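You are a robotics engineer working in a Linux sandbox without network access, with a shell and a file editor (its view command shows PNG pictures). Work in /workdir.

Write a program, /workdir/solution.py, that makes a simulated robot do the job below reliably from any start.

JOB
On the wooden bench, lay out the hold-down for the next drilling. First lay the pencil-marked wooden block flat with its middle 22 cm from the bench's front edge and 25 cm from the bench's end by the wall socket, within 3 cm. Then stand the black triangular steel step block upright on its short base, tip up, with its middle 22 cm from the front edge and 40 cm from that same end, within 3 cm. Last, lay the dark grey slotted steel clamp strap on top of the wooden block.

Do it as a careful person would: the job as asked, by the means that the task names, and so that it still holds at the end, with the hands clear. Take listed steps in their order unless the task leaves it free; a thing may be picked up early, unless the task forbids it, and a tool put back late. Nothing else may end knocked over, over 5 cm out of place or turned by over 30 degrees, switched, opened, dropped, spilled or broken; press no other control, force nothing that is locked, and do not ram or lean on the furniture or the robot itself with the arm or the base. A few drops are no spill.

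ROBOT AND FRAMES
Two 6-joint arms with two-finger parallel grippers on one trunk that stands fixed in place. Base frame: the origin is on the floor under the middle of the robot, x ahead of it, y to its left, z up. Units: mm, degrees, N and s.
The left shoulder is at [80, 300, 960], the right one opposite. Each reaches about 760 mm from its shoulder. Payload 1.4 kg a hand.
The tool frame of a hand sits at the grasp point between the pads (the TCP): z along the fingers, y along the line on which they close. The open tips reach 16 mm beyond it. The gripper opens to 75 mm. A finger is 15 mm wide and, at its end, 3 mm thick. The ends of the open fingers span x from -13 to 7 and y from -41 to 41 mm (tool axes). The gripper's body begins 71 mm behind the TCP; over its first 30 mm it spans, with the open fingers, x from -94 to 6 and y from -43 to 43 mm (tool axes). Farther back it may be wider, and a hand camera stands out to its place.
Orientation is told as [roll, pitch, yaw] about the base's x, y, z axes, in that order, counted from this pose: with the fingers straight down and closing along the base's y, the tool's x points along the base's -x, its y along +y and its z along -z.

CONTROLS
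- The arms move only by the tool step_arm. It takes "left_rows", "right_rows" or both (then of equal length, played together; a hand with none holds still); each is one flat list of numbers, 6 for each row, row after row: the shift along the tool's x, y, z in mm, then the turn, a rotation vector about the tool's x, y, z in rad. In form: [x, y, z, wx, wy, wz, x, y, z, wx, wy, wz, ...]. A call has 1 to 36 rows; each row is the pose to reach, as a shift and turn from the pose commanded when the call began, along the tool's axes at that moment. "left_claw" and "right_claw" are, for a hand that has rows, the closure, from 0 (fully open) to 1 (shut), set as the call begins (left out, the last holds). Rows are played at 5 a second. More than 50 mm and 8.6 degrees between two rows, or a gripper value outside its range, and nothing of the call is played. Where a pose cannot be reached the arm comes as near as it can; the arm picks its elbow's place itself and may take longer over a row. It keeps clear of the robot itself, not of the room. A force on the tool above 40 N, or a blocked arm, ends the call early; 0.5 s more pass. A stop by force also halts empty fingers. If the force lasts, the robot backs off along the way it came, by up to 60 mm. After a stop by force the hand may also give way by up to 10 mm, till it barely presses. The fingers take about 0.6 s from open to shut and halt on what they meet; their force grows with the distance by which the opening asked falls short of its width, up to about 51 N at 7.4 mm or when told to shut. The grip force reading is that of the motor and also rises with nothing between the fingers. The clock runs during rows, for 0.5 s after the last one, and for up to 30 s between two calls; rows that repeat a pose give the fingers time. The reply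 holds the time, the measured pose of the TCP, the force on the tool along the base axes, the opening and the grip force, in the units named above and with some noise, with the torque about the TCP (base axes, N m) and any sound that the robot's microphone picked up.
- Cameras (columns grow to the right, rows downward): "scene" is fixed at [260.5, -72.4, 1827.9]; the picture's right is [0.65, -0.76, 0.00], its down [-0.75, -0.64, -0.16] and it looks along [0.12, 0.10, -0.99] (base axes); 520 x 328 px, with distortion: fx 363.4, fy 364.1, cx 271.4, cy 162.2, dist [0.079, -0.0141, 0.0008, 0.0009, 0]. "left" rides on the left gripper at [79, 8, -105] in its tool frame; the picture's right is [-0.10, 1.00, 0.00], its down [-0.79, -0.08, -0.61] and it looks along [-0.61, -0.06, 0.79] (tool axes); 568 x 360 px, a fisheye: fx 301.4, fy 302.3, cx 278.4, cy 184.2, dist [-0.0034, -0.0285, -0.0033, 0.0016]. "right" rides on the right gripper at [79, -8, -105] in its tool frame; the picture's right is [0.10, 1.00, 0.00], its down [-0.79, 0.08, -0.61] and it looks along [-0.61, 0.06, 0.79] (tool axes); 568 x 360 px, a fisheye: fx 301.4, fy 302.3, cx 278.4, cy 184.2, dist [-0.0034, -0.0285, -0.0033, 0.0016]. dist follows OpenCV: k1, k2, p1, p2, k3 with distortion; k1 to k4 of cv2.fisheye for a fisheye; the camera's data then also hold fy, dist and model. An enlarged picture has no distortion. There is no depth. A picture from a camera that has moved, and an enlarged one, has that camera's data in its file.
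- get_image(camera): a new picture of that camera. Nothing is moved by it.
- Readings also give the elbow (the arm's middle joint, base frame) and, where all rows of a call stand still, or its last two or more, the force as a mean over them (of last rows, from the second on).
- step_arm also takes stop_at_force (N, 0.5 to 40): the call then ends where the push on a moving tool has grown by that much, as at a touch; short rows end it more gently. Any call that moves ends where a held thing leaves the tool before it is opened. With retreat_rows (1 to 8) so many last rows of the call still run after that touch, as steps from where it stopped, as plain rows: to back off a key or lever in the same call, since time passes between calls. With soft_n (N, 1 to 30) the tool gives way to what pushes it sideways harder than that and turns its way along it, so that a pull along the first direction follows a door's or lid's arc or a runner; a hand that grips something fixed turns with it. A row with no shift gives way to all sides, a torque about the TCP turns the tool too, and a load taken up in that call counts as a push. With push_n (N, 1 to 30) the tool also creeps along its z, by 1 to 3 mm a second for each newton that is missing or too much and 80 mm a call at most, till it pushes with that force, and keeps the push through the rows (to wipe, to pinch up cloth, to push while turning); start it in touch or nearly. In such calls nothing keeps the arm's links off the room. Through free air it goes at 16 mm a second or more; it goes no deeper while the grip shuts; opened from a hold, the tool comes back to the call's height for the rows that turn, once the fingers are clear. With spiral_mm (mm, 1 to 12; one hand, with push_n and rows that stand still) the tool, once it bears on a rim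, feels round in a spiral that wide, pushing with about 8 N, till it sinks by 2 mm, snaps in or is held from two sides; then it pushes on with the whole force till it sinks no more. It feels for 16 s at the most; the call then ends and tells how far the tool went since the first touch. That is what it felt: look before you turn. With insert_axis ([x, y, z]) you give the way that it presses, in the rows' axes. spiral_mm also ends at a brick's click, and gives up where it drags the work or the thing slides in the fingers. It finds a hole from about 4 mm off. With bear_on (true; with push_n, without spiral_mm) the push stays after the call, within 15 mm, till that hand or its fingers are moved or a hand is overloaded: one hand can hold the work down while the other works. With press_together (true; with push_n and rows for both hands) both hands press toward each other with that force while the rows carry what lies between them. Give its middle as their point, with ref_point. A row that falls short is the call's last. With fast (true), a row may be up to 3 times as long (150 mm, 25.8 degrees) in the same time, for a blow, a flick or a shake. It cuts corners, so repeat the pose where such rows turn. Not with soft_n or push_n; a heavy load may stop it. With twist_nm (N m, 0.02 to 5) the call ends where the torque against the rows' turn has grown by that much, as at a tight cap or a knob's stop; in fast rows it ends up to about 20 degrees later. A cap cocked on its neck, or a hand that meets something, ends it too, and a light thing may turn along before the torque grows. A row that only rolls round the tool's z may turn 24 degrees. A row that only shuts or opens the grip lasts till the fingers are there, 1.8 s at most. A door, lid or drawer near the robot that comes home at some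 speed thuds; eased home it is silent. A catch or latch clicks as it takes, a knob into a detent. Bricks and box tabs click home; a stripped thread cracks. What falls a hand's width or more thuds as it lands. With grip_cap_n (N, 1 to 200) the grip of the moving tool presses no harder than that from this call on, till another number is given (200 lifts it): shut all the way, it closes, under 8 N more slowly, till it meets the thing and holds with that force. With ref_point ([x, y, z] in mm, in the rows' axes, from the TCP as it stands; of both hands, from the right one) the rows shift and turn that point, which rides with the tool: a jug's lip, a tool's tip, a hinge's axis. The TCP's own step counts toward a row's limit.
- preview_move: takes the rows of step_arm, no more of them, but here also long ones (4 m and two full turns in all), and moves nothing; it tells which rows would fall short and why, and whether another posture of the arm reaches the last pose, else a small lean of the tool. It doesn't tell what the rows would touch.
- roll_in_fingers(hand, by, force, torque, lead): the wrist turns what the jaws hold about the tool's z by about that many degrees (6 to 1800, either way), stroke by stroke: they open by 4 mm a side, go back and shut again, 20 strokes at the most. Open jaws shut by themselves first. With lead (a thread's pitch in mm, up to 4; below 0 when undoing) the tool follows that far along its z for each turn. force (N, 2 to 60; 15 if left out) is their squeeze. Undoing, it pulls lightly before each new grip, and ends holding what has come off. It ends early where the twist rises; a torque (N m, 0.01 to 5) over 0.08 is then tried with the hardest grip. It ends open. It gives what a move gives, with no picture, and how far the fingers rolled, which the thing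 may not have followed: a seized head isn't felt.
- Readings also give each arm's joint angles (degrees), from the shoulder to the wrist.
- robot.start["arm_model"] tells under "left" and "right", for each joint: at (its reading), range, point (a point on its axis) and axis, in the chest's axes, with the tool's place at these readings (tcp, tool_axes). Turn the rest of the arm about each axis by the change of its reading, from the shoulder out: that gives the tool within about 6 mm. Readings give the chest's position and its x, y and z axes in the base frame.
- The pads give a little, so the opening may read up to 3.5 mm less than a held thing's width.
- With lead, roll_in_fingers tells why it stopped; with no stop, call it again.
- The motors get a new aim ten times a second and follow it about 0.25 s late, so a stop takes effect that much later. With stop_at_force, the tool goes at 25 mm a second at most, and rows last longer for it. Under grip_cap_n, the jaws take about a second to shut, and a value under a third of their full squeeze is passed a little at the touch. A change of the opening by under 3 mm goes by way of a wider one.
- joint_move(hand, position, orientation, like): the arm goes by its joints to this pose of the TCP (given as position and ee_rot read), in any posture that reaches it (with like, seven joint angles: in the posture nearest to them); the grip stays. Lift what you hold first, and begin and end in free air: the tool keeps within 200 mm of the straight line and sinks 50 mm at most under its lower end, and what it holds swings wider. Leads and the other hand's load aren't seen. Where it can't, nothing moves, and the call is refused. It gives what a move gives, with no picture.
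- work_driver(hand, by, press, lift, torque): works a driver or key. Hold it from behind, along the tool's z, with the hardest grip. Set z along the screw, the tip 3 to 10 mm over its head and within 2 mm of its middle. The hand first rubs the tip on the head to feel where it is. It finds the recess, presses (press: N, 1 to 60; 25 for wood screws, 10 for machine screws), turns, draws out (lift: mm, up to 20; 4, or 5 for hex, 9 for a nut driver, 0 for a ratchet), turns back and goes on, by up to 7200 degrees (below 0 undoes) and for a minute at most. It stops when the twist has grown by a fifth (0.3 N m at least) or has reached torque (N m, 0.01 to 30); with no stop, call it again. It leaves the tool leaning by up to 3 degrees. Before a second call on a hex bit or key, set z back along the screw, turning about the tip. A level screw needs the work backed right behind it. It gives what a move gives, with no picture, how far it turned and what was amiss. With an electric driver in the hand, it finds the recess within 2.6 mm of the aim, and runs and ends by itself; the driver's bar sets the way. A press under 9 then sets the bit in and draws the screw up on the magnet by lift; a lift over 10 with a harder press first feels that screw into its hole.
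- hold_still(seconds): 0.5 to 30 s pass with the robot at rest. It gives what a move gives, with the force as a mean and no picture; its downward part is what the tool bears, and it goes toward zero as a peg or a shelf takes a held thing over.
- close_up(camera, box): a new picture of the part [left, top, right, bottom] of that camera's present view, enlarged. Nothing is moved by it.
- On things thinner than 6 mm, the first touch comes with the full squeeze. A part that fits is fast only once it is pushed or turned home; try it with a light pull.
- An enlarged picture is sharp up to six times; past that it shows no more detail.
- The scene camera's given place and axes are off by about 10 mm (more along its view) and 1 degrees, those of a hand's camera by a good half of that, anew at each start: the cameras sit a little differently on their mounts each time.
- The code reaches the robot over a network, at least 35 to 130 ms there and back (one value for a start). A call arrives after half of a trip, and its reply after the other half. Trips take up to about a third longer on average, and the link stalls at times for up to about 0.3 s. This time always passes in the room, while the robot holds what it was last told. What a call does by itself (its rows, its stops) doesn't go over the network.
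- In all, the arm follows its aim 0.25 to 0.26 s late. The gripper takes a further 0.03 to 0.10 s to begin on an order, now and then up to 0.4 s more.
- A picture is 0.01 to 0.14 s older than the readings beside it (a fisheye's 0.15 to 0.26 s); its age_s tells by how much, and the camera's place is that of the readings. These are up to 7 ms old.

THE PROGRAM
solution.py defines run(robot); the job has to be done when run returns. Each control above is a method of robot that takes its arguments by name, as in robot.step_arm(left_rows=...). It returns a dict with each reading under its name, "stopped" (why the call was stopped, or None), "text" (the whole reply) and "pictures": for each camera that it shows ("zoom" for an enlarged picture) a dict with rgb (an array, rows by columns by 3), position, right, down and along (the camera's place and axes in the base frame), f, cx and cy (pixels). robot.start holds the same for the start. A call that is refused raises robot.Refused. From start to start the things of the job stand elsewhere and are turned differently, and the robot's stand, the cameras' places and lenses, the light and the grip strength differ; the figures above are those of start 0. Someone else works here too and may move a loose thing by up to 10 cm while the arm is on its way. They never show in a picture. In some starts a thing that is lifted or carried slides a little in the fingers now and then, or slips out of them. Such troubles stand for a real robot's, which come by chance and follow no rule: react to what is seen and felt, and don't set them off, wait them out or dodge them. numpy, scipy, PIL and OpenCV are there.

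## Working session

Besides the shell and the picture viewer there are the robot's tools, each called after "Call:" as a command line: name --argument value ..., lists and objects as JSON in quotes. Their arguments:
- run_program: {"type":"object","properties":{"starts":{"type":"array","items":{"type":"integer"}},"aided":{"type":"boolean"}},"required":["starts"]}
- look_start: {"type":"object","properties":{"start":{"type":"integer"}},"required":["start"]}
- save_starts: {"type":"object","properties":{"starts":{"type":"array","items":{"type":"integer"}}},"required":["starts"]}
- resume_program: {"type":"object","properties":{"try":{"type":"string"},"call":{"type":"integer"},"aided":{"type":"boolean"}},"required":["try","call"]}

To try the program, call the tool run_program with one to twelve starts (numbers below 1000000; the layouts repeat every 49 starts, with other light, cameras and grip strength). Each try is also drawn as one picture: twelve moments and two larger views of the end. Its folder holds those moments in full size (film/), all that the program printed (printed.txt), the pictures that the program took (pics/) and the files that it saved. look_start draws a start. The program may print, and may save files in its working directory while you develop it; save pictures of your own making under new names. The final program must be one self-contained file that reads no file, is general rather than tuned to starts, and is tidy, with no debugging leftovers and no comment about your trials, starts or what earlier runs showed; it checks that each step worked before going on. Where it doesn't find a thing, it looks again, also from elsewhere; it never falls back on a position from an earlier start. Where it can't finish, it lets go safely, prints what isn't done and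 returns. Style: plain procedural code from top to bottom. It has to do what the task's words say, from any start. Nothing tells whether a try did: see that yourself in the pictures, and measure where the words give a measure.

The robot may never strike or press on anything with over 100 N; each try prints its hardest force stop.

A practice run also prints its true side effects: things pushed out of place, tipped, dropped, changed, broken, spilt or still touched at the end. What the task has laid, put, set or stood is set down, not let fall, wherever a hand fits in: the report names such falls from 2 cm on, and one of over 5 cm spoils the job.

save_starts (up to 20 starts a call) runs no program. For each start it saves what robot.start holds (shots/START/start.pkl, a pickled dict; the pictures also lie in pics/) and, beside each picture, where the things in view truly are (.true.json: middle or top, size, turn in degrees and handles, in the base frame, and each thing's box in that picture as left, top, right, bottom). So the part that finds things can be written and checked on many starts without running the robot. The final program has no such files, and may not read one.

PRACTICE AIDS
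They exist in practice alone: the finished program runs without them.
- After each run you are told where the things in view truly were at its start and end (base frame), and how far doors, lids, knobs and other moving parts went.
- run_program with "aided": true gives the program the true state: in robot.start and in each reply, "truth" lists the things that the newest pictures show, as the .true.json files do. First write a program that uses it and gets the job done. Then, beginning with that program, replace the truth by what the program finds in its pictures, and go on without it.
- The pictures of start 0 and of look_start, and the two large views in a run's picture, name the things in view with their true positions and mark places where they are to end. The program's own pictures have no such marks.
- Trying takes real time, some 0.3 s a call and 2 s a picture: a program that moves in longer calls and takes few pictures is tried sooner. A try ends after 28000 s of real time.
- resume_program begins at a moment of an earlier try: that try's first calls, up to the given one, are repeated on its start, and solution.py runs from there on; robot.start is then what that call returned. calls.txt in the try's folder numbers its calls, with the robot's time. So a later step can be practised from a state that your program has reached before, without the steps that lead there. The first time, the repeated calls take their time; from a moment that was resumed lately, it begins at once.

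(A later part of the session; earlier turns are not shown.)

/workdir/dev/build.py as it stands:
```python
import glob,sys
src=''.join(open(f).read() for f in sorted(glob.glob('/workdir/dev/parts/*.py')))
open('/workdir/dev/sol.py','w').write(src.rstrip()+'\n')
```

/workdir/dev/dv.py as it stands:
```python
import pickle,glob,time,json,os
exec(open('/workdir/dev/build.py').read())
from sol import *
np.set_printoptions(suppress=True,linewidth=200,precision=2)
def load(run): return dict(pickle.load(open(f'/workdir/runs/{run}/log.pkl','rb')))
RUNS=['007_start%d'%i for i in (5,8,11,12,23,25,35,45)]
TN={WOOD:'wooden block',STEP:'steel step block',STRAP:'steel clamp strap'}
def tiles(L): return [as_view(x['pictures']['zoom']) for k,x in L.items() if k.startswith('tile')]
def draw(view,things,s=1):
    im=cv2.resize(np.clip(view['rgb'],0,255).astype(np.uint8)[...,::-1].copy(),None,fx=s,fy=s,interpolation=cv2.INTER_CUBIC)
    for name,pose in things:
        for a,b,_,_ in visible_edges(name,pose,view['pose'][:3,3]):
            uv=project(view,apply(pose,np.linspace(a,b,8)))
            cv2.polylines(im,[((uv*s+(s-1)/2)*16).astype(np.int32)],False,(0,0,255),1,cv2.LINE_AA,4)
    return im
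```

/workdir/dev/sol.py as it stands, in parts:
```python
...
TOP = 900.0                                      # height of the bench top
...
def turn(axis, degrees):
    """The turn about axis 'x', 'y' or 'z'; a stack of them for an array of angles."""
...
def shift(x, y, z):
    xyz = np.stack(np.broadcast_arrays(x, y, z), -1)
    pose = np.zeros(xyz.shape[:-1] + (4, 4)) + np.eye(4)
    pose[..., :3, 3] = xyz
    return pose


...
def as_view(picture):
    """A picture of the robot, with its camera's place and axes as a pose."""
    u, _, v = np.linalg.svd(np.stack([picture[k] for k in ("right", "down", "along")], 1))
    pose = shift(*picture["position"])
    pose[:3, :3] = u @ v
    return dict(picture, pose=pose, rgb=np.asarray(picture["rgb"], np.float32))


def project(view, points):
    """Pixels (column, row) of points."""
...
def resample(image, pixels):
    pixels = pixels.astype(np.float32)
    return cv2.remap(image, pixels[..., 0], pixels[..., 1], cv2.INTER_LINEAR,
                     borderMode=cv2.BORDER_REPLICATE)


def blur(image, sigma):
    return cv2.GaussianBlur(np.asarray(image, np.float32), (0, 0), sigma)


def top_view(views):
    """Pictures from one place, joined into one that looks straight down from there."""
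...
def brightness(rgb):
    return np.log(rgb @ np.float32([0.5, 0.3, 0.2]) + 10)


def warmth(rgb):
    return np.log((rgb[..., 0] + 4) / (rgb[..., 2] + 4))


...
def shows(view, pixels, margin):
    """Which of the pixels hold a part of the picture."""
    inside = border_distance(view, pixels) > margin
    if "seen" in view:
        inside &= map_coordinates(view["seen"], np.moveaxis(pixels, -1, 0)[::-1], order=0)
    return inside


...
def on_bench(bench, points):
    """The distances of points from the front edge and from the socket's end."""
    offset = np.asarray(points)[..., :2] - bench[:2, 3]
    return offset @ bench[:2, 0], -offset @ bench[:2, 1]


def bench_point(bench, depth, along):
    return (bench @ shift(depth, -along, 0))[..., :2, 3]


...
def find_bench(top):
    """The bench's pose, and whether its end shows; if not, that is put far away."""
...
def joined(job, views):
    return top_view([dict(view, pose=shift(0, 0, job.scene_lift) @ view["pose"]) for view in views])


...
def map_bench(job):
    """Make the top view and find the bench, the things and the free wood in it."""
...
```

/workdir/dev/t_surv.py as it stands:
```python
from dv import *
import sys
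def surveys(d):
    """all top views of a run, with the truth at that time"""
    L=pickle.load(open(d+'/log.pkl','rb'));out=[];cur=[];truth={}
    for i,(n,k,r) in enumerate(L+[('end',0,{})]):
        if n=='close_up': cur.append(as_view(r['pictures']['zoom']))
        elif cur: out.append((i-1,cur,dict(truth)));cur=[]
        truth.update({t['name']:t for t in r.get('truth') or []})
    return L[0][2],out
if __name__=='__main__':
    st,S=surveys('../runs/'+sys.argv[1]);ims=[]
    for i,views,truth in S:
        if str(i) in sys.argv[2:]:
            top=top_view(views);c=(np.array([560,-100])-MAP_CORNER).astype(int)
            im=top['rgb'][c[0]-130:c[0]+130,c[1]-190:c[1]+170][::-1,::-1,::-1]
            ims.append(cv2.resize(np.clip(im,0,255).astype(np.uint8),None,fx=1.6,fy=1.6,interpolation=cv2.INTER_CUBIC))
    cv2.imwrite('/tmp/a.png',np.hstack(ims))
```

Call:
run_program --starts '[100,103,106,109,110,121,127,133,135,143,146,112]'

```text
start 100: the program ran to its end; ended at 329 s after 168 calls; force stops 0; side effects: none; picture: runs/025_start100/film.png
truly, at the start (base frame, mm): wooden block middle [505.0, 312.0, 909.0], turned 0.0 degrees; steel step block middle [428.0, 13.0, 913.0], turned -176.0 degrees; steel clamp strap middle [628.0, -230.0, 910.0], turned 75.0 degrees; microfibre cloth middle [570.0, -458.0, 903.0], its own corners [[451.0, -592.0, 903.0], [694.0, -579.0, 904.0], [684.0, -333.0, 903.0], [440.0, -345.0, 904.0]], 100% lying open; left side bench drawer middle [566.0, -71.0, 778.0], slid to 0.0 (shut 0.0, open 415.0); spare cap screw middle [468.0, -640.0, 916.0], turned 0.0 degrees
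truly, at the end (base frame, mm): wooden block middle [590.0, 98.0, 909.0], turned 6.0 degrees; side bench top top [693.0, -400.0, 900.0], turned -90.0 degrees; steel step block middle [594.0, -48.0, 942.0], turned 99.0 degrees; steel clamp strap middle [591.0, 93.0, 928.0], turned 96.0 degrees; spare cap screw middle [468.0, -640.0, 916.0], turned 0.0 degrees; microfibre cloth middle [570.0, -458.0, 903.0], its own corners [[451.0, -592.0, 903.0], [694.0, -579.0, 904.0], [684.0, -333.0, 903.0], [440.0, -345.0, 904.0]], 100% lying open
truly, parts that move: left side bench drawer slides from 0 (shut) to 415 (open) mm: 0 at the start, 0 to 0 on the way, 0 at the end; pack two catch turns from 0 (shut) to 9 (open) degrees: -0 at the start, -0 to -0 on the way, -0 at the end; g clamp screw turns from 5000 (shut) to 0 (open) degrees: -0 at the start, -0 to -0 on the way, -0 at the end; g clamp pad slides from -25 (shut) to 42 (open) mm: -0 at the start, -0 to -0 on the way, -0 at the end
Done: the block, the step block and the strap are in their places.

start 103: the program ran to its end; ended at 260 s after 133 calls; force stops 0; side effects: none; picture: runs/025_start103/film.png
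truly, at the start (base frame, mm): wooden block middle [467.0, 116.0, 909.0], turned 0.0 degrees; side bench top top [693.0, -450.0, 900.0], turned -90.0 degrees; steel step block middle [428.0, -37.0, 913.0], turned -176.0 degrees; steel clamp strap middle [487.0, -348.0, 910.0], turned -95.0 degrees; left side bench drawer middle [566.0, -121.0, 778.0], slid to 0.0 (shut 0.0, open 415.0); microfibre cloth middle [570.0, -508.0, 903.0], its own corners [[451.0, -642.0, 903.0], [694.0, -629.0, 904.0], [684.0, -383.0, 903.0], [440.0, -395.0, 904.0]], 100% lying open
truly, at the end (base frame, mm): wooden block middle [590.0, 49.0, 909.0], turned 6.0 degrees; side bench top top [693.0, -450.0, 900.0], turned -90.0 degrees; steel step block middle [587.0, -96.0, 942.0], turned 93.0 degrees; steel clamp strap middle [585.0, 54.0, 928.0], turned -79.0 degrees; microfibre cloth middle [570.0, -508.0, 903.0], its own corners [[451.0, -642.0, 903.0], [694.0, -629.0, 904.0], [684.0, -383.0, 903.0], [440.0, -395.0, 904.0]], 100% lying open
truly, parts that move: left side bench drawer slides from 0 (shut) to 415 (open) mm: 0 at the start, 0 to 0 on the way, 0 at the end; pack two catch turns from 0 (shut) to 9 (open) degrees: -0 at the start, -0 to -0 on the way, -0 at the end; g clamp screw turns from 5000 (shut) to 0 (open) degrees: -0 at the start, -0 to -0 on the way, -0 at the end; g clamp pad slides from -25 (shut) to 42 (open) mm: -0 at the start, -0 to -0 on the way, -0 at the end
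Done: the block, the step block and the strap are in their places.

start 106: the program ran to its end; ended at 360 s after 199 calls; force stops 0; side effects: none; picture: runs/025_start106/film.png
truly, at the start (base frame, mm): wooden block middle [547.0, 231.0, 909.0], turned 0.0 degrees; side bench top top [743.0, -500.0, 900.0], turned -90.0 degrees; steel step block middle [478.0, -87.0, 913.0], turned -176.0 degrees; steel clamp strap middle [472.0, -206.0, 910.0], turned 176.0 degrees; left side bench drawer middle [616.0, -171.0, 778.0], slid to 0.0 (shut 0.0, open 415.0); microfibre cloth middle [620.0, -558.0, 903.0], its own corners [[501.0, -692.0, 903.0], [744.0, -679.0, 904.0], [734.0, -433.0, 903.0], [490.0, -445.0, 904.0]], 100% lying open
truly, at the end (base frame, mm): wooden block middle [641.0, -10.0, 909.0], turned -14.0 degrees; side bench top top [743.0, -500.0, 900.0], turned -90.0 degrees; steel step block middle [636.0, -162.0, 942.0], turned 134.0 degrees; steel clamp strap middle [637.0, -11.0, 928.0], turned -109.0 degrees
truly, parts that move: left side bench drawer slides from 0 (shut) to 415 (open) mm: 0 at the start, 0 to 0 on the way, 0 at the end; pack two catch turns from 0 (shut) to 9 (open) degrees: -0 at the start, -0 to -0 on the way, -0 at the end; g clamp screw turns from 5000 (shut) to 0 (open) degrees: -0 at the start, -0 to -0 on the way, -0 at the end; g clamp pad slides from -25 (shut) to 42 (open) mm: -0 at the start, -0 to -0 on the way, -0 at the end
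Trouble: the wooden block is no longer where it was
Done: the block, the step block and the strap are in their places.

start 109: the program ran to its end; ended at 450 s after 261 calls; force stops 0; side effects: none; picture: runs/025_start109/film.png
truly, at the start (base frame, mm): wooden block middle [336.0, 146.0, 909.0], turned 45.0 degrees; side bench top top [950.0, -182.0, 900.0], turned -45.0 degrees; steel step block middle [471.0, -77.0, 913.0], turned -131.0 degrees; steel clamp strap middle [548.0, -114.0, 910.0], turned 117.0 degrees; battery charger cord middle [701.0, 428.0, 936.0]; left side bench drawer middle [628.0, -39.0, 778.0], slid to 0.0 (shut 0.0, open 415.0); pack two catch middle [695.0, 200.0, 973.0], turned to -0.0 degrees (shut 0.0, open 9.0); battery charger middle [720.0, 225.0, 929.0], turned -45.0 degrees; drill battery middle [734.0, 239.0, 975.0], turned -45.0 degrees
truly, at the end (base frame, mm): wooden block middle [519.0, 94.0, 909.0], turned 20.0 degrees; side bench top top [950.0, -182.0, 900.0], turned -45.0 degrees; steel step block middle [626.0, -10.0, 942.0], turned -119.0 degrees; steel clamp strap middle [519.0, 97.0, 928.0], turned 110.0 degrees
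truly, parts that move: left side bench drawer slides from 0 (shut) to 415 (open) mm: 0 at the start, 0 to 0 on the way, 0 at the end; pack two catch turns from 0 (shut) to 9 (open) degrees: -0 at the start, -0 to -0 on the way, -0 at the end; g clamp screw turns from 5000 (shut) to 0 (open) degrees: -0 at the start, -0 to -0 on the way, -0 at the end; g clamp pad slides from -25 (shut) to 42 (open) mm: -0 at the start, -0 to -0 on the way, -0 at the end
Trouble: the wooden block is no longer where it was
Trouble: stopped in row 13 (left hand): the held thing left the tool; the commanded pose is now the measured one
Trouble: stopped in row 14 (right hand): the held thing left the tool; the commanded pose is now the measured one
Trouble: stopped in row 10 (left hand): the held thing left the tool; the commanded pose is now the measured one
Trouble: stopped in row 15 (left hand): the held thing left the tool; the commanded pose is now the measured one
Done: the block, the step block and the strap are in their places.

start 110: the program ran to its end; ended at 327 s after 171 calls; force stops 0; side effects: none; picture: runs/025_start110/film.png
truly, at the start (base frame, mm): wooden block middle [555.0, 308.0, 909.0], turned 0.0 degrees; side bench top top [743.0, -400.0, 900.0], turned -90.0 degrees; steel step block middle [478.0, 13.0, 913.0], turned -176.0 degrees; steel clamp strap middle [582.0, -264.0, 910.0], turned 113.0 degrees; microfibre cloth middle [620.0, -458.0, 903.0], its own corners [[501.0, -592.0, 903.0], [744.0, -579.0, 904.0], [734.0, -333.0, 903.0], [490.0, -345.0, 904.0]], 100% lying open; left side bench drawer middle [616.0, -71.0, 778.0], slid to 0.0 (shut 0.0, open 415.0); spare cap screw middle [518.0, -640.0, 916.0], turned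 0.0 degrees
truly, at the end (base frame, mm): wooden block middle [635.0, 94.0, 909.0], turned 6.0 degrees; side bench top top [743.0, -400.0, 900.0], turned -90.0 degrees; steel step block middle [636.0, -46.0, 942.0], turned 114.0 degrees; steel clamp strap middle [636.0, 89.0, 928.0], turned -85.0 degrees; spare cap screw middle [518.0, -640.0, 916.0], turned 0.0 degrees
truly, parts that move: left side bench drawer slides from 0 (shut) to 415 (open) mm: 0 at the start, 0 to 0 on the way, 0 at the end; pack two catch turns from 0 (shut) to 9 (open) degrees: -0 at the start, -0 to -0 on the way, -0 at the end; g clamp screw turns from 5000 (shut) to 0 (open) degrees: -0 at the start, -0 to -0 on the way, -0 at the end; g clamp pad slides from -25 (shut) to 42 (open) mm: -0 at the start, -0 to -0 on the way, -0 at the end
Done: the block, the step block and the strap are in their places.

start 121: the program ran to its end; ended at 439 s after 248 calls; force stops 0; side effects: none; picture: runs/025_start121/film.png
truly, at the start (base frame, mm): wooden block middle [479.0, 83.0, 909.0], turned 0.0 degrees; side bench top top [693.0, -450.0, 900.0], turned -90.0 degrees; steel step block middle [428.0, -37.0, 913.0], turned -176.0 degrees; steel clamp strap middle [442.0, -255.0, 910.0], turned -150.0 degrees; microfibre cloth middle [570.0, -508.0, 903.0], its own corners [[451.0, -642.0, 903.0], [694.0, -629.0, 904.0], [684.0, -383.0, 903.0], [440.0, -395.0, 904.0]], 100% lying open; left side bench drawer middle [566.0, -121.0, 778.0], slid to 0.0 (shut 0.0, open 415.0); spare cap screw middle [468.0, -690.0, 916.0], turned 0.0 degrees
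truly, at the end (base frame, mm): wooden block middle [591.0, 48.0, 909.0], turned 3.0 degrees; side bench top top [693.0, -450.0, 900.0], turned -90.0 degrees; steel step block middle [583.0, -100.0, 942.0], turned 105.0 degrees; steel clamp strap middle [590.0, 51.0, 928.0], turned -82.0 degrees; spare cap screw middle [468.0, -690.0, 916.0], turned 0.0 degrees; microfibre cloth middle [570.0, -508.0, 903.0], its own corners [[451.0, -642.0, 903.0], [694.0, -629.0, 904.0], [684.0, -383.0, 903.0], [440.0, -395.0, 904.0]], 100% lying open
truly, parts that move: left side bench drawer slides from 0 (shut) to 415 (open) mm: 0 at the start, 0 to 0 on the way, 0 at the end; pack two catch turns from 0 (shut) to 9 (open) degrees: -0 at the start, -0 to -0 on the way, -0 at the end; g clamp screw turns from 5000 (shut) to 0 (open) degrees: -0 at the start, -0 to -0 on the way, -0 at the end; g clamp pad slides from -25 (shut) to 42 (open) mm: -0 at the start, -0 to -0 on the way, -0 at the end
Trouble: the wooden block is no longer where it was
Trouble: stopped in row 11 (left hand): the held thing left the tool; the commanded pose is now the measured one
Trouble: stopped in row 6 (left hand): the held thing left the tool; the commanded pose is now the measured one
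Trouble: stopped in row 11 (left hand): the held thing left the tool; the commanded pose is now the measured one
Done: the block, the step block and the strap are in their places.

start 127: the program ran to its end; ended at 297 s after 162 calls; force stops 0; side effects: none; picture: runs/025_start127/film.png
truly, at the start (base frame, mm): wooden block middle [501.0, 67.0, 909.0], turned 0.0 degrees; side bench top top [693.0, -450.0, 900.0], turned -90.0 degrees; steel step block middle [428.0, -37.0, 913.0], turned -176.0 degrees; steel clamp strap middle [406.0, -157.0, 910.0], turned 167.0 degrees; left side bench drawer middle [566.0, -121.0, 778.0], slid to 0.0 (shut 0.0, open 415.0); microfibre cloth middle [570.0, -508.0, 903.0], its own corners [[451.0, -642.0, 903.0], [694.0, -629.0, 904.0], [684.0, -383.0, 903.0], [440.0, -395.0, 904.0]], 100% lying open; spare cap screw middle [468.0, -690.0, 916.0], turned 0.0 degrees
truly, at the end (base frame, mm): wooden block middle [589.0, 51.0, 909.0], turned 5.0 degrees; side bench top top [693.0, -450.0, 900.0], turned -90.0 degrees; steel step block middle [587.0, -102.0, 942.0], turned 108.0 degrees; steel clamp strap middle [581.0, 53.0, 928.0], turned 100.0 degrees; microfibre cloth middle [570.0, -508.0, 903.0], its own corners [[451.0, -642.0, 903.0], [694.0, -629.0, 904.0], [684.0, -383.0, 903.0], [440.0, -395.0, 904.0]], 100% lying open
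truly, parts that move: left side bench drawer slides from 0 (shut) to 415 (open) mm: 0 at the start, 0 to 0 on the way, 0 at the end; pack two catch turns from 0 (shut) to 9 (open) degrees: -0 at the start, -0 to -0 on the way, -0 at the end; g clamp screw turns from 5000 (shut) to 0 (open) degrees: -0 at the start, -0 to -0 on the way, -0 at the end; g clamp pad slides from -25 (shut) to 42 (open) mm: -0 at the start, -0 to -0 on the way, -0 at the end
Trouble: the wooden block is no longer where it was
Done: the block, the step block and the strap are in their places.

start 133: the program ran to its end; ended at 265 s after 133 calls; force stops 0; side effects: none; picture: runs/025_start133/film.png
truly, at the start (base frame, mm): wooden block middle [471.0, 175.0, 909.0], turned 0.0 degrees; side bench top top [693.0, -450.0, 900.0], turned -90.0 degrees; steel step block middle [428.0, -37.0, 913.0], turned -176.0 degrees; steel clamp strap middle [441.0, -163.0, 910.0], turned 87.0 degrees; left side bench drawer middle [566.0, -121.0, 778.0], slid to 0.0 (shut 0.0, open 415.0); microfibre cloth middle [570.0, -508.0, 903.0], its own corners [[451.0, -642.0, 903.0], [694.0, -629.0, 904.0], [684.0, -383.0, 903.0], [440.0, -395.0, 904.0]], 100% lying open; spare cap screw middle [468.0, -690.0, 916.0], turned 0.0 degrees
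truly, at the end (base frame, mm): wooden block middle [591.0, 49.0, 909.0], turned 6.0 degrees; side bench top top [693.0, -450.0, 900.0], turned -90.0 degrees; steel step block middle [585.0, -99.0, 942.0], turned 106.0 degrees; steel clamp strap middle [585.0, 50.0, 928.0], turned 101.0 degrees; microfibre cloth middle [570.0, -508.0, 903.0], its own corners [[451.0, -642.0, 903.0], [694.0, -629.0, 904.0], [684.0, -383.0, 903.0], [440.0, -395.0, 904.0]], 100% lying open
truly, parts that move: left side bench drawer slides from 0 (shut) to 415 (open) mm: 0 at the start, 0 to 0 on the way, 0 at the end; pack two catch turns from 0 (shut) to 9 (open) degrees: -0 at the start, -0 to -0 on the way, -0 at the end; g clamp screw turns from 5000 (shut) to 0 (open) degrees: -0 at the start, -0 to -0 on the way, -0 at the end; g clamp pad slides from -25 (shut) to 42 (open) mm: -0 at the start, -0 to -0 on the way, -0 at the end
Done: the block, the step block and the strap are in their places.

start 135: the program ran to its end; ended at 294 s after 174 calls; force stops 0; side effects: none; picture: runs/025_start135/film.png
truly, at the start (base frame, mm): wooden block middle [517.0, 112.0, 909.0], turned 0.0 degrees; side bench top top [693.0, -450.0, 900.0], turned -90.0 degrees; steel step block middle [428.0, -37.0, 913.0], turned -176.0 degrees; steel clamp strap middle [611.0, -265.0, 910.0], turned -62.0 degrees; left side bench drawer middle [566.0, -121.0, 778.0], slid to 0.0 (shut 0.0, open 415.0); microfibre cloth middle [570.0, -508.0, 903.0], its own corners [[451.0, -642.0, 903.0], [694.0, -629.0, 904.0], [684.0, -383.0, 903.0], [440.0, -395.0, 904.0]], 100% lying open; spare cap screw middle [468.0, -690.0, 916.0], turned 0.0 degrees
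truly, at the end (base frame, mm): wooden block middle [588.0, 48.0, 909.0], turned 2.0 degrees; side bench top top [693.0, -450.0, 900.0], turned -90.0 degrees; steel step block middle [585.0, -102.0, 942.0], turned 106.0 degrees; steel clamp strap middle [585.0, 50.0, 928.0], turned -82.0 degrees; microfibre cloth middle [570.0, -508.0, 903.0], its own corners [[451.0, -642.0, 903.0], [694.0, -629.0, 904.0], [684.0, -383.0, 903.0], [440.0, -395.0, 904.0]], 100% lying open
truly, parts that move: left side bench drawer slides from 0 (shut) to 415 (open) mm: 0 at the start, 0 to 0 on the way, 0 at the end; pack two catch turns from 0 (shut) to 9 (open) degrees: -0 at the start, -0 to -0 on the way, -0 at the end; g clamp screw turns from 5000 (shut) to 0 (open) degrees: -0 at the start, -0 to -0 on the way, -0 at the end; g clamp pad slides from -25 (shut) to 42 (open) mm: -0 at the start, -0 to -0 on the way, -0 at the end
Trouble: the wooden block is no longer where it was
Done: the block, the step block and the strap are in their places.

start 143: the program ran to its end; ended at 294 s after 157 calls; force stops 0; side effects: none; picture: runs/025_start143/film.png
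truly, at the start (base frame, mm): wooden block middle [419.0, 23.0, 909.0], turned 0.0 degrees; side bench top top [643.0, -500.0, 900.0], turned -90.0 degrees; steel step block middle [378.0, -87.0, 913.0], turned -176.0 degrees; steel clamp strap middle [366.0, -263.0, 910.0], turned -33.0 degrees; microfibre cloth middle [520.0, -558.0, 903.0], its own corners [[401.0, -692.0, 903.0], [644.0, -679.0, 904.0], [634.0, -433.0, 903.0], [390.0, -445.0, 904.0]], 100% lying open; spare cap screw middle [418.0, -740.0, 916.0], turned 0.0 degrees
truly, at the end (base frame, mm): wooden block middle [537.0, 4.0, 909.0], turned 8.0 degrees; side bench top top [643.0, -500.0, 900.0], turned -90.0 degrees; steel step block middle [536.0, -142.0, 942.0], turned 109.0 degrees; steel clamp strap middle [539.0, 9.0, 928.0], turned -81.0 degrees; spare cap screw middle [418.0, -740.0, 916.0], turned 0.0 degrees; microfibre cloth middle [520.0, -558.0, 903.0], its own corners [[401.0, -692.0, 903.0], [644.0, -679.0, 904.0], [634.0, -433.0, 903.0], [390.0, -445.0, 904.0]], 100% lying open
truly, parts that move: pack two catch turns from 0 (shut) to 9 (open) degrees: -0 at the start, -0 to -0 on the way, -0 at the end; left side bench drawer slides from 0 (shut) to 415 (open) mm: 0 at the start, 0 to 0 on the way, 0 at the end; g clamp screw turns from 5000 (shut) to 0 (open) degrees: -0 at the start, -0 to -0 on the way, -0 at the end; g clamp pad slides from -25 (shut) to 42 (open) mm: -0 at the start, -0 to -0 on the way, -0 at the end
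Trouble: the wooden block is no longer where it was
Done: the block, the step block and the strap are in their places.

start 146: the program ran to its end; ended at 418 s after 202 calls; force stops 0; side effects: none; picture: runs/025_start146/film.png
truly, at the start (base frame, mm): wooden block middle [526.0, 134.0, 909.0], turned 0.0 degrees; side bench top top [693.0, -500.0, 900.0], turned -90.0 degrees; steel step block middle [428.0, -87.0, 913.0], turned -176.0 degrees; steel clamp strap middle [418.0, -290.0, 910.0], turned 99.0 degrees; left side bench drawer middle [566.0, -171.0, 778.0], slid to 0.0 (shut 0.0, open 415.0); microfibre cloth middle [570.0, -558.0, 903.0], its own corners [[451.0, -692.0, 903.0], [694.0, -679.0, 904.0], [684.0, -433.0, 903.0], [440.0, -445.0, 904.0]], 100% lying open
truly, at the end (base frame, mm): wooden block middle [526.0, 134.0, 909.0], turned 0.0 degrees; side bench top top [693.0, -500.0, 900.0], turned -90.0 degrees; steel step block middle [428.0, -87.0, 913.0], turned -176.0 degrees; steel clamp strap middle [418.0, -290.0, 910.0], turned 99.0 degrees; spare cap screw middle [468.0, -740.0, 916.0], turned 0.0 degrees; microfibre cloth middle [569.0, -558.0, 903.0], its own corners [[451.0, -692.0, 903.0], [694.0, -679.0, 904.0], [683.0, -433.0, 903.0], [440.0, -445.0, 904.0]], 100% lying open
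truly, parts that move: left side bench drawer slides from 0 (shut) to 415 (open) mm: 0 at the start, 0 to 0 on the way, 0 at the end; pack two catch turns from 0 (shut) to 9 (open) degrees: -0 at the start, -0 to -0 on the way, -0 at the end; g clamp screw turns from 5000 (shut) to 0 (open) degrees: -0 at the start, -0 to -0 on the way, -0 at the end; g clamp pad slides from -25 (shut) to 42 (open) mm: -0 at the start, -0 to -0 on the way, -0 at the end; right side bench drawer slides from 0 (shut) to 415 (open) mm: 0 at the start, 0 to 0 on the way, 0 at the end
Trouble: the fingers did not get hold of the wooden block
Trouble: the fingers did not get hold of the wooden block
Trouble: the fingers did not get hold of the wooden block
Trouble: the fingers did not get hold of the wooden block
Trouble: the fingers did not get hold of the wooden block
Trouble: the fingers did not get hold of the wooden block
Not done, or not seen to be in its place: wooden block, step block, clamp strap

start 112: the program ran to its end; ended at 279 s after 161 calls; force stops 0; side effects: none; picture: runs/025_start112/film.png
truly, at the start (base frame, mm): wooden block middle [500.0, 152.0, 909.0], turned 0.0 degrees; side bench top top [693.0, -450.0, 900.0], turned -90.0 degrees; steel step block middle [428.0, -37.0, 913.0], turned -176.0 degrees; steel clamp strap middle [628.0, -297.0, 910.0], turned -42.0 degrees; left side bench drawer middle [566.0, -121.0, 778.0], slid to 0.0 (shut 0.0, open 415.0); microfibre cloth middle [570.0, -508.0, 903.0], its own corners [[451.0, -642.0, 903.0], [694.0, -629.0, 904.0], [684.0, -383.0, 903.0], [440.0, -395.0, 904.0]], 100% lying open; spare cap screw middle [468.0, -690.0, 916.0], turned 0.0 degrees
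truly, at the end (base frame, mm): wooden block middle [588.0, 44.0, 909.0], turned 5.0 degrees; side bench top top [693.0, -450.0, 900.0], turned -90.0 degrees; steel step block middle [592.0, -94.0, 942.0], turned 114.0 degrees; steel clamp strap middle [591.0, 43.0, 928.0], turned -79.0 degrees; microfibre cloth middle [570.0, -508.0, 903.0], its own corners [[451.0, -642.0, 903.0], [694.0, -629.0, 904.0], [684.0, -383.0, 903.0], [440.0, -395.0, 904.0]], 100% lying open
truly, parts that move: left side bench drawer slides from 0 (shut) to 415 (open) mm: 0 at the start, 0 to 0 on the way, 0 at the end; pack two catch turns from 0 (shut) to 9 (open) degrees: -0 at the start, -0 to -0 on the way, -0 at the end; g clamp screw turns from 5000 (shut) to 0 (open) degrees: -0 at the start, -0 to -0 on the way, -0 at the end; g clamp pad slides from -25 (shut) to 42 (open) mm: -0 at the start, -0 to -0 on the way, -0 at the end
Trouble: stopped in row 4 (left hand): the held thing left the tool; the commanded pose is now the measured one
Done: the block, the step block and the strap are in their places.
```

View /workdir/runs/025_start146/film.png

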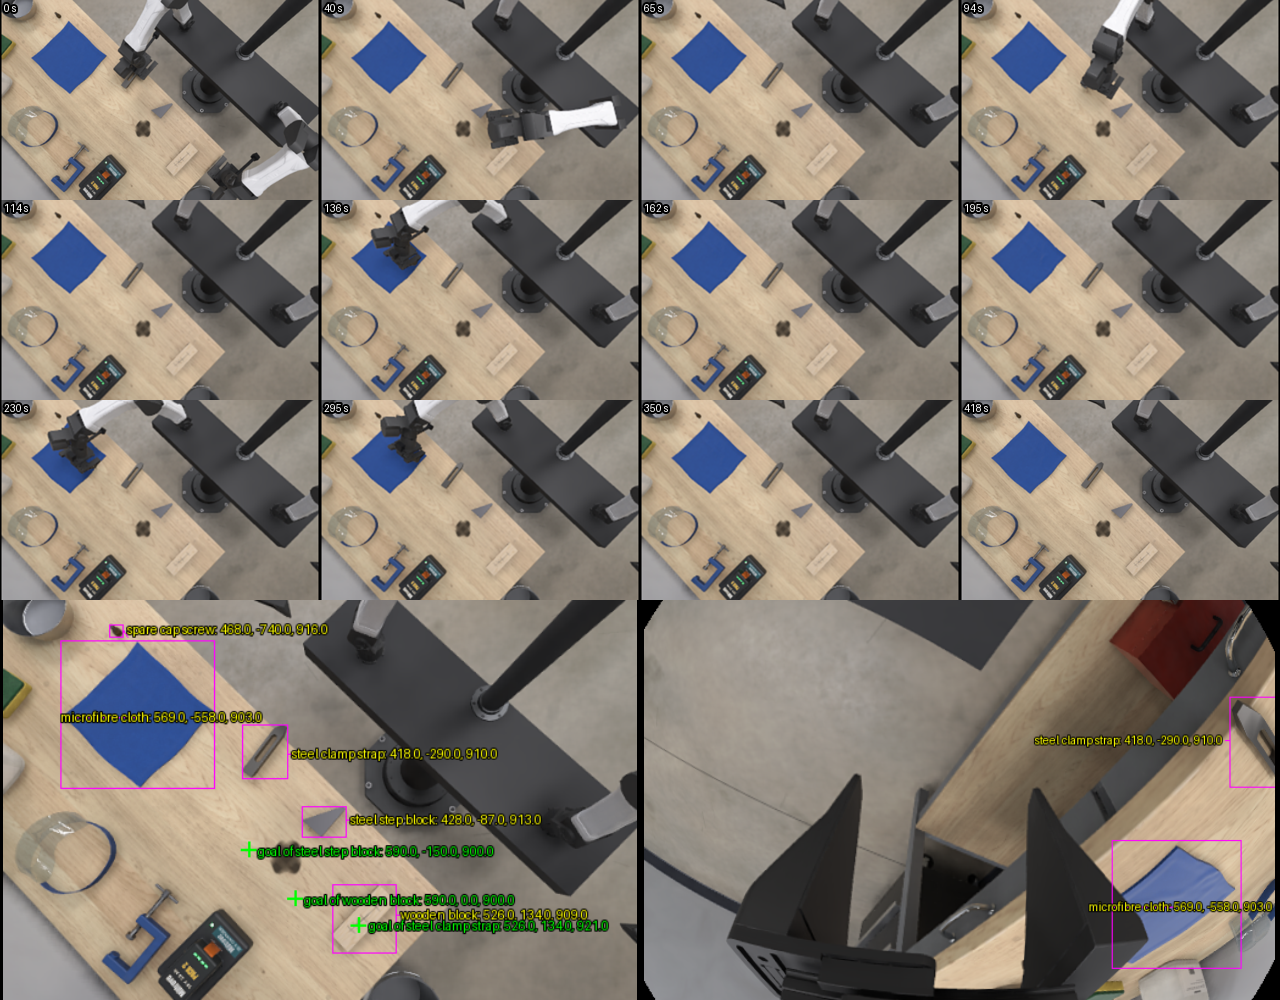

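```bash
cd /workdir/runs/025_start146; ls; ls pics | grep png | tr '\n' ' '; head -50 calls.txt | cut -c1-170
```

```text
calls.txt
film
film.png
pics
printed.txt
solution.py
000_left.png 000_right.png 000_scene.png 012_zoom.png 013_zoom.png 014_zoom.png 015_zoom.png 016_zoom.png 017_zoom.png 018_zoom.png 019_zoom.png 023_left.png 029_right.png 035_left.png 039_left.png 045_right.png 049_right.png 053_right.png 059_right.png 063_right.png 075_zoom.png 076_zoom.png 077_zoom.png 078_zoom.png 079_zoom.png 080_zoom.png 084_right.png 089_right.png 095_right.png 108_zoom.png 109_zoom.png 110_zoom.png 111_zoom.png 112_zoom.png 113_zoom.png 117_right.png 120_right.png 125_right.png 132_right.png 143_zoom.png 144_zoom.png 145_zoom.png 146_zoom.png 147_zoom.png 148_zoom.png 152_right.png 157_right.png 161_right.png 171_zoom.png 172_zoom.png 173_zoom.png 174_zoom.png 175_zoom.png 176_zoom.png 180_right.png 184_right.png 189_right.png 199_zoom.png 200_zoom.png 201_zoom.png 202_zoom.png 203_zoom.png 204_zoom.png 207_right.png 212_right.png 216_right.png 226_zoom.png 227_zoom.png 228_zoom.png 229_zoom.png 230_zoom.png 231_zoom.png 234_right.png 1 1.2 s step_arm
2 3.4 s step_arm
3 8.0 s step_arm
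4 8.8 s joint_move
5 10.0 s step_arm
6 12.2 s step_arm
7 17.1 s step_arm
8 17.8 s joint_move
9 19.4 s hold_still
10 19.5 s close_up
11 19.6 s close_up
12 19.6 s close_up
13 19.8 s close_up
14 19.9 s close_up
15 19.9 s close_up
16 20.0 s close_up
17 20.1 s close_up
18 40.0 s step_arm
19 41.1 s hold_still
20 41.2 s get_image
21 50.2 s step_arm
22 56.0 s step_arm
23 57.0 s hold_still
24 57.1 s get_image
25 64.9 s step_arm
26 71.7 s step_arm
27 72.8 s hold_still
28 72.9 s get_image
29 77.3 s step_arm
30 78.4 s hold_still
31 78.5 s get_image
32 88.0 s step_arm
33 93.6 s step_arm
34 94.7 s hold_still
35 94.7 s get_image
36 99.2 s step_arm
37 100.3 s hold_still
38 100.3 s get_image
39 105.9 s step_arm
40 107.0 s hold_still
41 107.0 s get_image
42 114.0 s step_arm
43 119.9 s step_arm
44 121.0 s hold_still
45 121.1 s get_image
46 124.0 s step_arm
47 125.6 s step_arm
48 126.7 s hold_still
49 126.8 s get_image
50 128.8 s step_arm
```

```bash
cd /workdir/dev; cat t_top.py; ls ../runs/025_start146/pics | head -12; cat ../runs/025_start146/pics/012_zoom.json; cat t_replay.py | head -30
```

```text
from t_st2 import *
d='../runs/'+sys.argv[1]
L=pickle.load(open(d+'/log.pkl','rb'));st=L[0][2]
job=SimpleNamespace(robot=Fake(L),scene=as_view(st["pictures"]["scene"]),scene_lift=0.0,bench=None,places={})
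top=map_bench(job)
im=draw(top,list(job.places.items()))[::-1,::-1]
S=pickle.load(open(d+'/st.pkl','rb'))
ims=[draw(dict(s['view'],rgb=s['view']['rgb'].astype(np.float32)),[(s['name'],s['expected'])]) for s in [S[int(i)] for i in sys.argv[2:]]]
print([(i,s['call'],s['tag']) for i,s in enumerate(S)])
if ims:
    r=np.vstack(ims);im=np.hstack([cv2.resize(im,(int(1020*len(r)/760),len(r))),r])
cv2.imwrite('/tmp/a.png',im)
000_left.json
000_left.png
000_right.json
000_right.png
000_scene.json
000_scene.png
012_zoom.json
012_zoom.png
013_zoom.json
013_zoom.png
014_zoom.json
014_zoom.png
{"position": [455.6, -15.9, 1845.1], "right": [-0.7136, 0.7005, 0.0], "down": [0.6954, 0.7084, -0.1204], "along": [-0.0843, -0.0859, -0.9927], "f": 982.0, "cx": 752.8, "cy": 454.7, "age_s": 0.1}from t_surv import *
import sol,re
from concurrent.futures import ProcessPoolExecutor as PP
FRESH=len(sys.argv)>2 and sys.argv[2]=='fresh'
def one(d):
    st,S=surveys(d);out=[]
    bl=[l for l in open(d+'/out.txt') if ' bench ' in l][0]
    x,y,a,lift=map(float,re.findall(r'-?\d+\.?\d*',bl.split('bench')[1]))
    job=SimpleNamespace(bench=shift(x,y,TOP)@turn('z',a),places={},scene_lift=lift);off=None;seen=set()
    for i,views,truth in S[:9]:
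        key=str([truth.get(TN[n],{}).get('centre') for n in SHAPES])
        if key in seen: continue
        seen.add(key)
        if FRESH: job.places={}
        log=[];bf=best_fit
        def spy(j,v,n,g): r=bf(j,v,n,g);log.append((n,r[0]));return r
        sol.best_fit=spy
        find_things(job,joined(job,views))
        if off is None: off=np.median([np.array(truth[TN[n]]['centre'])-P[:3,3] for n,P in job.places.items() if TN[n] in truth],0)
        for n in SHAPES:
            t=truth.get(TN[n]);P=job.places.get(n)
            e=np.array(t['centre'])-off-P[:3,3] if t and P is not None else None
            bad=e is None or length(e[:2])>12 or abs(e[2])>2.2 or n==STRAP and abs(P[2,2])<.9
            out.append((bad,f"{d[8:]} #{i} {n[:5]} {t and t['centre']} {e} {np.round([m for k,m in log if k==n],2)}"))
    return out
with PP(2) as ex: R=sum(ex.map(one,sorted(glob.glob('../runs/'+sys.argv[1]+'*'))),[])
print(len(R));[print(r[1]) for r in R if r[0]]
```

```bash
cd /workdir/dev; cat t_st2.py t_surv.py | head -60; cat ../runs/025_start146/pics/053_right.json; cat > t_pics.py <<'E'
import sys,json,glob,re,os
from PIL import Image
import sol
from sol import *
np.set_printoptions(suppress=True,linewidth=200,precision=2)
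def load(p):
    j=json.load(open(p[:-3]+'json'));j['rgb']=np.array(Image.open(p).convert('RGB'));return as_view(j)
def groups(d):
    G=[];last=-9
    for p in sorted(glob.glob(d+'/pics/*_zoom.png')):
        n=int(os.path.basename(p)[:3])
        if n!=last+1:G.append([])
        G[-1].append(p);last=n
    return G
def first(d,verbose=True):
    views=[load(p) for p in groups(d)[0]]
    job=SimpleNamespace(scene_lift=0.,bench=None,places={},end_found=False)
    sol.scene_close_ups=lambda j:views
    bf=best_fit;log=[]
    def spy(j,v,n,g):
        r=bf(j,v,n,g);log.append((n[:5],round(r[0],2),r[1] is not None and r[1][:2,3].round().tolist()));return r
    sol.best_fit=spy;map_bench(job);sol.best_fit=bf
    return job,joined(job,views),log
if __name__=='__main__':
    job,top,log=first('../runs/'+sys.argv[1]);print(*log,sep='\n');print(job.bench[:2,3],job.end_found,job.scene_lift)
    cv2.imwrite('/tmp/a.png',top['rgb'][::-1,::-1,::-1].clip(0,255).astype(np.uint8))
E
python t_pics.py 025_start146
```

```text
from dv import *
import sys
def fit_close(view,name,pose):
    return fit_pose(view,name,lambda v:nudged(pose,np.r_[v[:2],6*np.tanh(v[3]/6),0,0,v[2]]),np.zeros(4),(3,3,3,3))
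class Fake:
    def __init__(s,L): s.z=iter([r for n,k,r in L if n=='close_up'])
    def close_up(s,**k): return next(s.z)
def job_of(d):
    L=pickle.load(open(d+'/log.pkl','rb'));st=L[0][2]
    job=SimpleNamespace(robot=Fake(L),scene=as_view(st["pictures"]["scene"]),scene_lift=0.0,bench=None,places={})
    map_bench(job);return job
if __name__=='__main__':
  for d in sorted(glob.glob('../runs/'+sys.argv[1]+'*')):
    S=pickle.load(open(d+'/st.pkl','rb'));job=job_of(d)
    for i,s in enumerate(S[:2] if '11' not in d else S):
        if s['tag']!='pre': continue
        v=dict(s['view'],rgb=s['view']['rgb'].astype(np.float32));E=s['expected']
        m3,P3=fit_resting(v,s['name'],E);m,P=fit_close(v,s['name'],E)
        c=locate_camera(job.grain,without_things(v,s['places']))
        o=''
        if c is not None:
            mc,Pc=fit_resting(dict(v,pose=c),s['name'],E);Pc=v['pose']@inverse(c)@Pc
            o='grain %.2f'%mc+str(difference(Pc,E))
        print(d[8:],i,s['name'][:4],'%.2f'%m3,difference(P3,E)[[0,1,5]],'%.2f'%m,difference(P,E)[[0,1,2,5]],o)
from dv import *
import sys
def surveys(d):
    """all top views of a run, with the truth at that time"""
    L=pickle.load(open(d+'/log.pkl','rb'));out=[];cur=[];truth={}
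    for i,(n,k,r) in enumerate(L+[('end',0,{})]):
        if n=='close_up': cur.append(as_view(r['pictures']['zoom']))
        elif cur: out.append((i-1,cur,dict(truth)));cur=[]
        truth.update({t['name']:t for t in r.get('truth') or []})
    return L[0][2],out
if __name__=='__main__':
    st,S=surveys('../runs/'+sys.argv[1]);ims=[]
    for i,views,truth in S:
        if str(i) in sys.argv[2:]:
            top=top_view(views);c=(np.array([560,-100])-MAP_CORNER).astype(int)
            im=top['rgb'][c[0]-130:c[0]+130,c[1]-190:c[1]+170][::-1,::-1,::-1]
            ims.append(cv2.resize(np.clip(im,0,255).astype(np.uint8),None,fx=1.6,fy=1.6,interpolation=cv2.INTER_CUBIC))
    cv2.imwrite('/tmp/a.png',np.hstack(ims))
{"position": [280.9, -331.8, 1114.8], "right": [0.0776, 0.9966, -0.0254], "down": [0.3579, -0.0041, 0.9338], "along": [0.9305, -0.0815, -0.3571], "f": 301.4, "cx": 278.4, "cy": 184.2, "fy": 302.3, "dist": [-0.0034, -0.0285, -0.0033, 0.0016], "model": "fisheye", "age_s": 0.253}('clamp', np.float64(0.92), [410.0, -285.0])
('woode', np.float64(0.27), [385.0, 16.0])
('woode', np.float64(0.47), [386.0, 16.0])
('step ', np.float64(0.98), [418.0, -86.0])
('clamp', np.float64(0.92), [410.0, -285.0])
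('woode', np.float64(0.27), [385.0, 16.0])
('woode', np.float64(0.47), [386.0, 16.0])
('step ', np.float64(0.98), [418.0, -86.0])
[357.17 110.13] True 0.0
```

View /tmp/a.png

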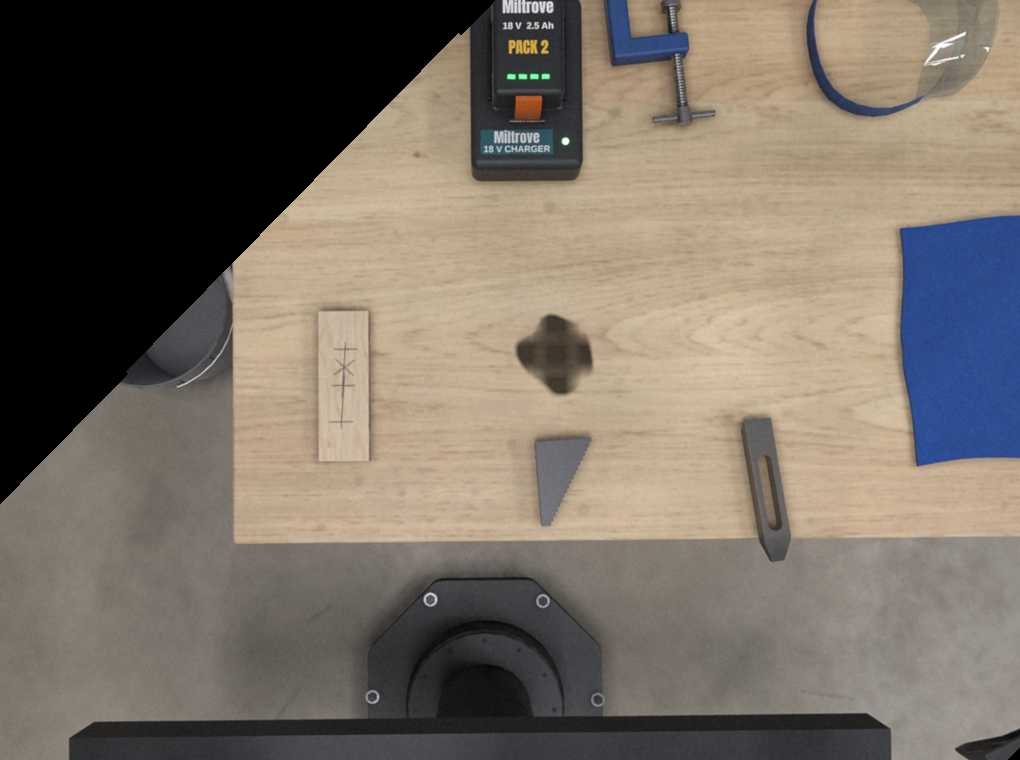

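```bash
cd /workdir/dev; cat t_bench.py | head -40; cat dv.py | head -40; ls ../runs | wc -l; ls ../runs | cut -c1-3 | uniq -c | tr '\n' ' '; ls ../shots | wc -l; nproc
```

```text
from dv import *
def test(tag,tv,T):
    t=time.time()
    top=T['side bench top'];B=shift(*top['top'])@turn('z',top['yaw']+90)@shift(-323,750,0)
    try: front=find_front(tv)
    except Trouble: print(tag,'NOFRONT',bench_middle(tv));return
    b=find_corner(tv,front,0,700)
    F=front if b is None else b
    # truth-relative: use step block as anchor
    S=T[TN[STEP]];c=scan(tv,B,STEP,FLAT,np.array(S['centre'][:2]),(60,60),TOP,2.5)
    sc,P=max([fit_resting(tv,STEP,p) for p in c],key=lambda x:x[0])
    e=np.array(on_bench(F,P[:3,3]))-on_bench(B,S['centre'])
    print(tag,'%.0f %s %.1f'%(e[0],'--' if b is None else '%.0f'%e[1],wrapped(heading(F[:3,0])-heading(B[:3,0]))),end=' | ')
for run in RUNS:
    L=load(run);test(run[9:],top_view(tiles(L)),{t['name']:t for t in L['start']['truth']})
print()
for i in list(range(51))+[60,74]:
    s=pickle.load(open(f'../shots/{i}/start.pkl','rb'))
    test(f'#{i}',top_view([as_view(s['pictures']['scene'])]),{t['name']:t for t in json.load(open(f'../shots/{i}/pics/000_scene.true.json'))['things']})
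import pickle,glob,time,json,os
exec(open('/workdir/dev/build.py').read())
from sol import *
np.set_printoptions(suppress=True,linewidth=200,precision=2)
def load(run): return dict(pickle.load(open(f'/workdir/runs/{run}/log.pkl','rb')))
RUNS=['007_start%d'%i for i in (5,8,11,12,23,25,35,45)]
TN={WOOD:'wooden block',STEP:'steel step block',STRAP:'steel clamp strap'}
def tiles(L): return [as_view(x['pictures']['zoom']) for k,x in L.items() if k.startswith('tile')]
def draw(view,things,s=1):
    im=cv2.resize(np.clip(view['rgb'],0,255).astype(np.uint8)[...,::-1].copy(),None,fx=s,fy=s,interpolation=cv2.INTER_CUBIC)
    for name,pose in things:
        for a,b,_,_ in visible_edges(name,pose,view['pose'][:3,3]):
            uv=project(view,apply(pose,np.linspace(a,b,8)))
            cv2.polylines(im,[((uv*s+(s-1)/2)*16).astype(np.int32)],False,(0,0,255),1,cv2.LINE_AA,4)
    return im
98
      1 002       1 005      12 006       8 007       1 008       1 009       1 010       1 011       1 012       1 013       1 014       1 015       2 016       2 017       1 018       1 019       6 020       8 021      12 022      12 023      12 024      12 025 53
2
```

```bash
cd /workdir/dev; cat > mk_tops.py <<'E'
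from t_pics import *
import pickle
os.makedirs('/tmp/tops',exist_ok=True)
for d in sorted(glob.glob('../runs/0*')):
    tag=d[8:]
    if tag<'007' or os.path.exists(f'/tmp/tops/{tag}.pkl'): continue
    G=groups(d)
    if not G or len(G[0])<4: continue
    t=top_view([load(p) for p in G[0]]);t['rgb']=t['rgb'].clip(0,255).astype(np.uint8);t['start']=int(tag.split('start')[1])
    pickle.dump(t,open(f'/tmp/tops/{tag}.pkl','wb'))
for i in os.listdir('../shots'):
    if os.path.exists(f'/tmp/tops/s{i}.pkl'): continue
    s=pickle.load(open(f'../shots/{i}/start.pkl','rb'))
    t=top_view([as_view(s['pictures']['scene'])]);t['rgb']=t['rgb'].clip(0,255).astype(np.uint8);t['start']=int(i)
    pickle.dump(t,open(f'/tmp/tops/s{i}.pkl','wb'))
E
time python mk_tops.py; ls /tmp/tops | wc -l
cat > t_end.py <<'E'
exec(open('/workdir/dev/build.py').read())
from t_pics import *
import pickle
def truth(n):
    T={t['name']:t for t in json.load(open(f'../shots/{n%49}/pics/000_scene.true.json'))['things']}
    top=T['side bench top'];return shift(*top['top'])@turn('z',top['yaw']+90)@shift(-323,750,0),T
def tops(pat='*'):
    for p in sorted(glob.glob(f'/tmp/tops/{pat}.pkl')):
        t=pickle.load(open(p,'rb'));t['rgb']=t['rgb'].astype(np.float32);yield os.path.basename(p)[:-4].replace('_start','/'),t
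if __name__=='__main__':
  for tag,t in tops(sys.argv[1]):
    B,T=truth(t['start'])
    try: b,f=find_bench(t)
    except Trouble: print(tag,'NOFRONT',end=' | ');continue
    d,a=on_bench(b,B[:3,3]);o=f'{tag} '
    if not f: print(o+'--',end=' | ');continue
    if abs(a)>40: print(o+'BAD %.0f'%a,end=' | ');continue
    sm=blur(t['rgb'],1);ims=brightness(sm),2*warmth(sm)
    D=np.arange(10,400,4.)
    def at(al):
        px=project(t,np.c_[bench_point(b,D,al+0*D),TOP+0*D]);return np.array([resample(i,px[None])[0] for i in ims]),shows(t,px,3)
    i0,s0=at(3)
    for by in (45,70):
        i1,s1=at(-by);s=s0&s1
        o+='%d:%.2f '%(4*s.sum(),np.percentile((i0-i1).max(0)[s],20) if s.any() else 0)
    print(o,end='| ')
E
time python t_end.py '0*'
```

```text
133
007/11 392:0.53 392:0.48 | 007/23 -- | 007/25 392:0.37 392:0.37 | 007/35 364:0.34 348:0.36 | 007/45 312:0.40 292:0.34 | 007/5 -- | 007/8 312:0.26 288:0.27 | 011/0 276:0.39 256:0.36 | 012/0 276:0.39 256:0.36 | 013/0 276:0.39 256:0.36 | 014/0 276:0.39 256:0.36 | 015/0 276:0.39 256:0.36 | 016/0 276:0.39 256:0.36 | 016/5 -- | 017/0 276:0.39 256:0.37 | 017/5 -- | 018/0 276:0.39 256:0.36 | 019/5 -- | 020/0 276:0.39 256:0.37 | 020/1 392:0.39 392:0.36 | 020/11 392:0.53 392:0.48 | 020/15 392:0.57 392:0.52 | 020/25 392:0.37 392:0.38 | 020/3 392:0.37 392:0.37 | 021/0 276:0.39 256:0.36 | 021/1 392:0.39 392:0.36 | 021/15 392:0.57 392:0.52 | 021/19 392:0.52 392:0.61 | 021/25 392:0.37 392:0.38 | 021/27 392:0.32 392:0.33 | 021/3 392:0.37 392:0.37 | 021/42 392:0.32 392:0.32 | 022/10 -- | 022/13 -- | 022/14 392:0.35 0:0.00 | 022/16 392:0.36 392:0.32 | 022/17 392:0.55 392:0.58 | 022/25 392:0.37 392:0.37 | 022/27 392:0.32 392:0.33 | 022/30 392:0.61 392:0.49 | 022/4 392:0.38 392:0.33 | 022/6 392:0.42 392:0.38 | 022/7 392:0.48 392:0.54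 | 022/9 204:0.31 200:0.30 | 023/18 392:0.36 392:0.36 | 023/20 392:0.61 392:0.60 | 023/21 392:0.57 392:0.61 | 023/22 392:0.44 392:0.42 | 023/24 392:0.62 392:0.62 | 023/26 392:0.56 392:0.54 | 023/28 392:0.59 392:0.59 | 023/31 392:0.58 392:0.60 | 023/32 392:0.56 392:0.56 | 023/33 392:0.36 392:0.32 | 023/34 332:0.47 328:0.44 | 023/9 204:0.31 200:0.30 | 024/22 392:0.44 392:0.42 | 024/24 392:0.62 392:0.61 | 024/31 392:0.58 392:0.59 | 024/36 -- | 024/38 392:0.52 392:0.49 | 024/39 392:0.57 392:0.57 | 024/40 392:0.27 392:0.28 | 024/41 392:0.32 392:0.33 | 024/43 392:0.65 392:0.64 | 024/44 392:0.58 392:0.57 | 024/46 392:0.62 392:0.61 | 024/47 392:0.58 392:0.57 | 025/100 392:0.34 392:0.34 | 025/103 392:0.39 312:0.38 | 025/106 392:0.49 392:0.45 | 025/109 352:0.49 280:0.52 | 025/110 392:0.39 392:0.38 | 025/112 392:0.61 392:0.60 | 025/121 328:0.38 312:0.33 | 025/127 372:0.30 356:0.33 | 025/133 352:0.43 280:0.60 | 025/135 392:0.65 392:0.65 | 025/143 392:0.49 392:0.55 | 025/146 BAD -140 | 
real	1m9.891s
user	1m5.376s
sys	0m3.661s

real	1m34.854s
user	1m35.290s
sys	0m2.721s
```

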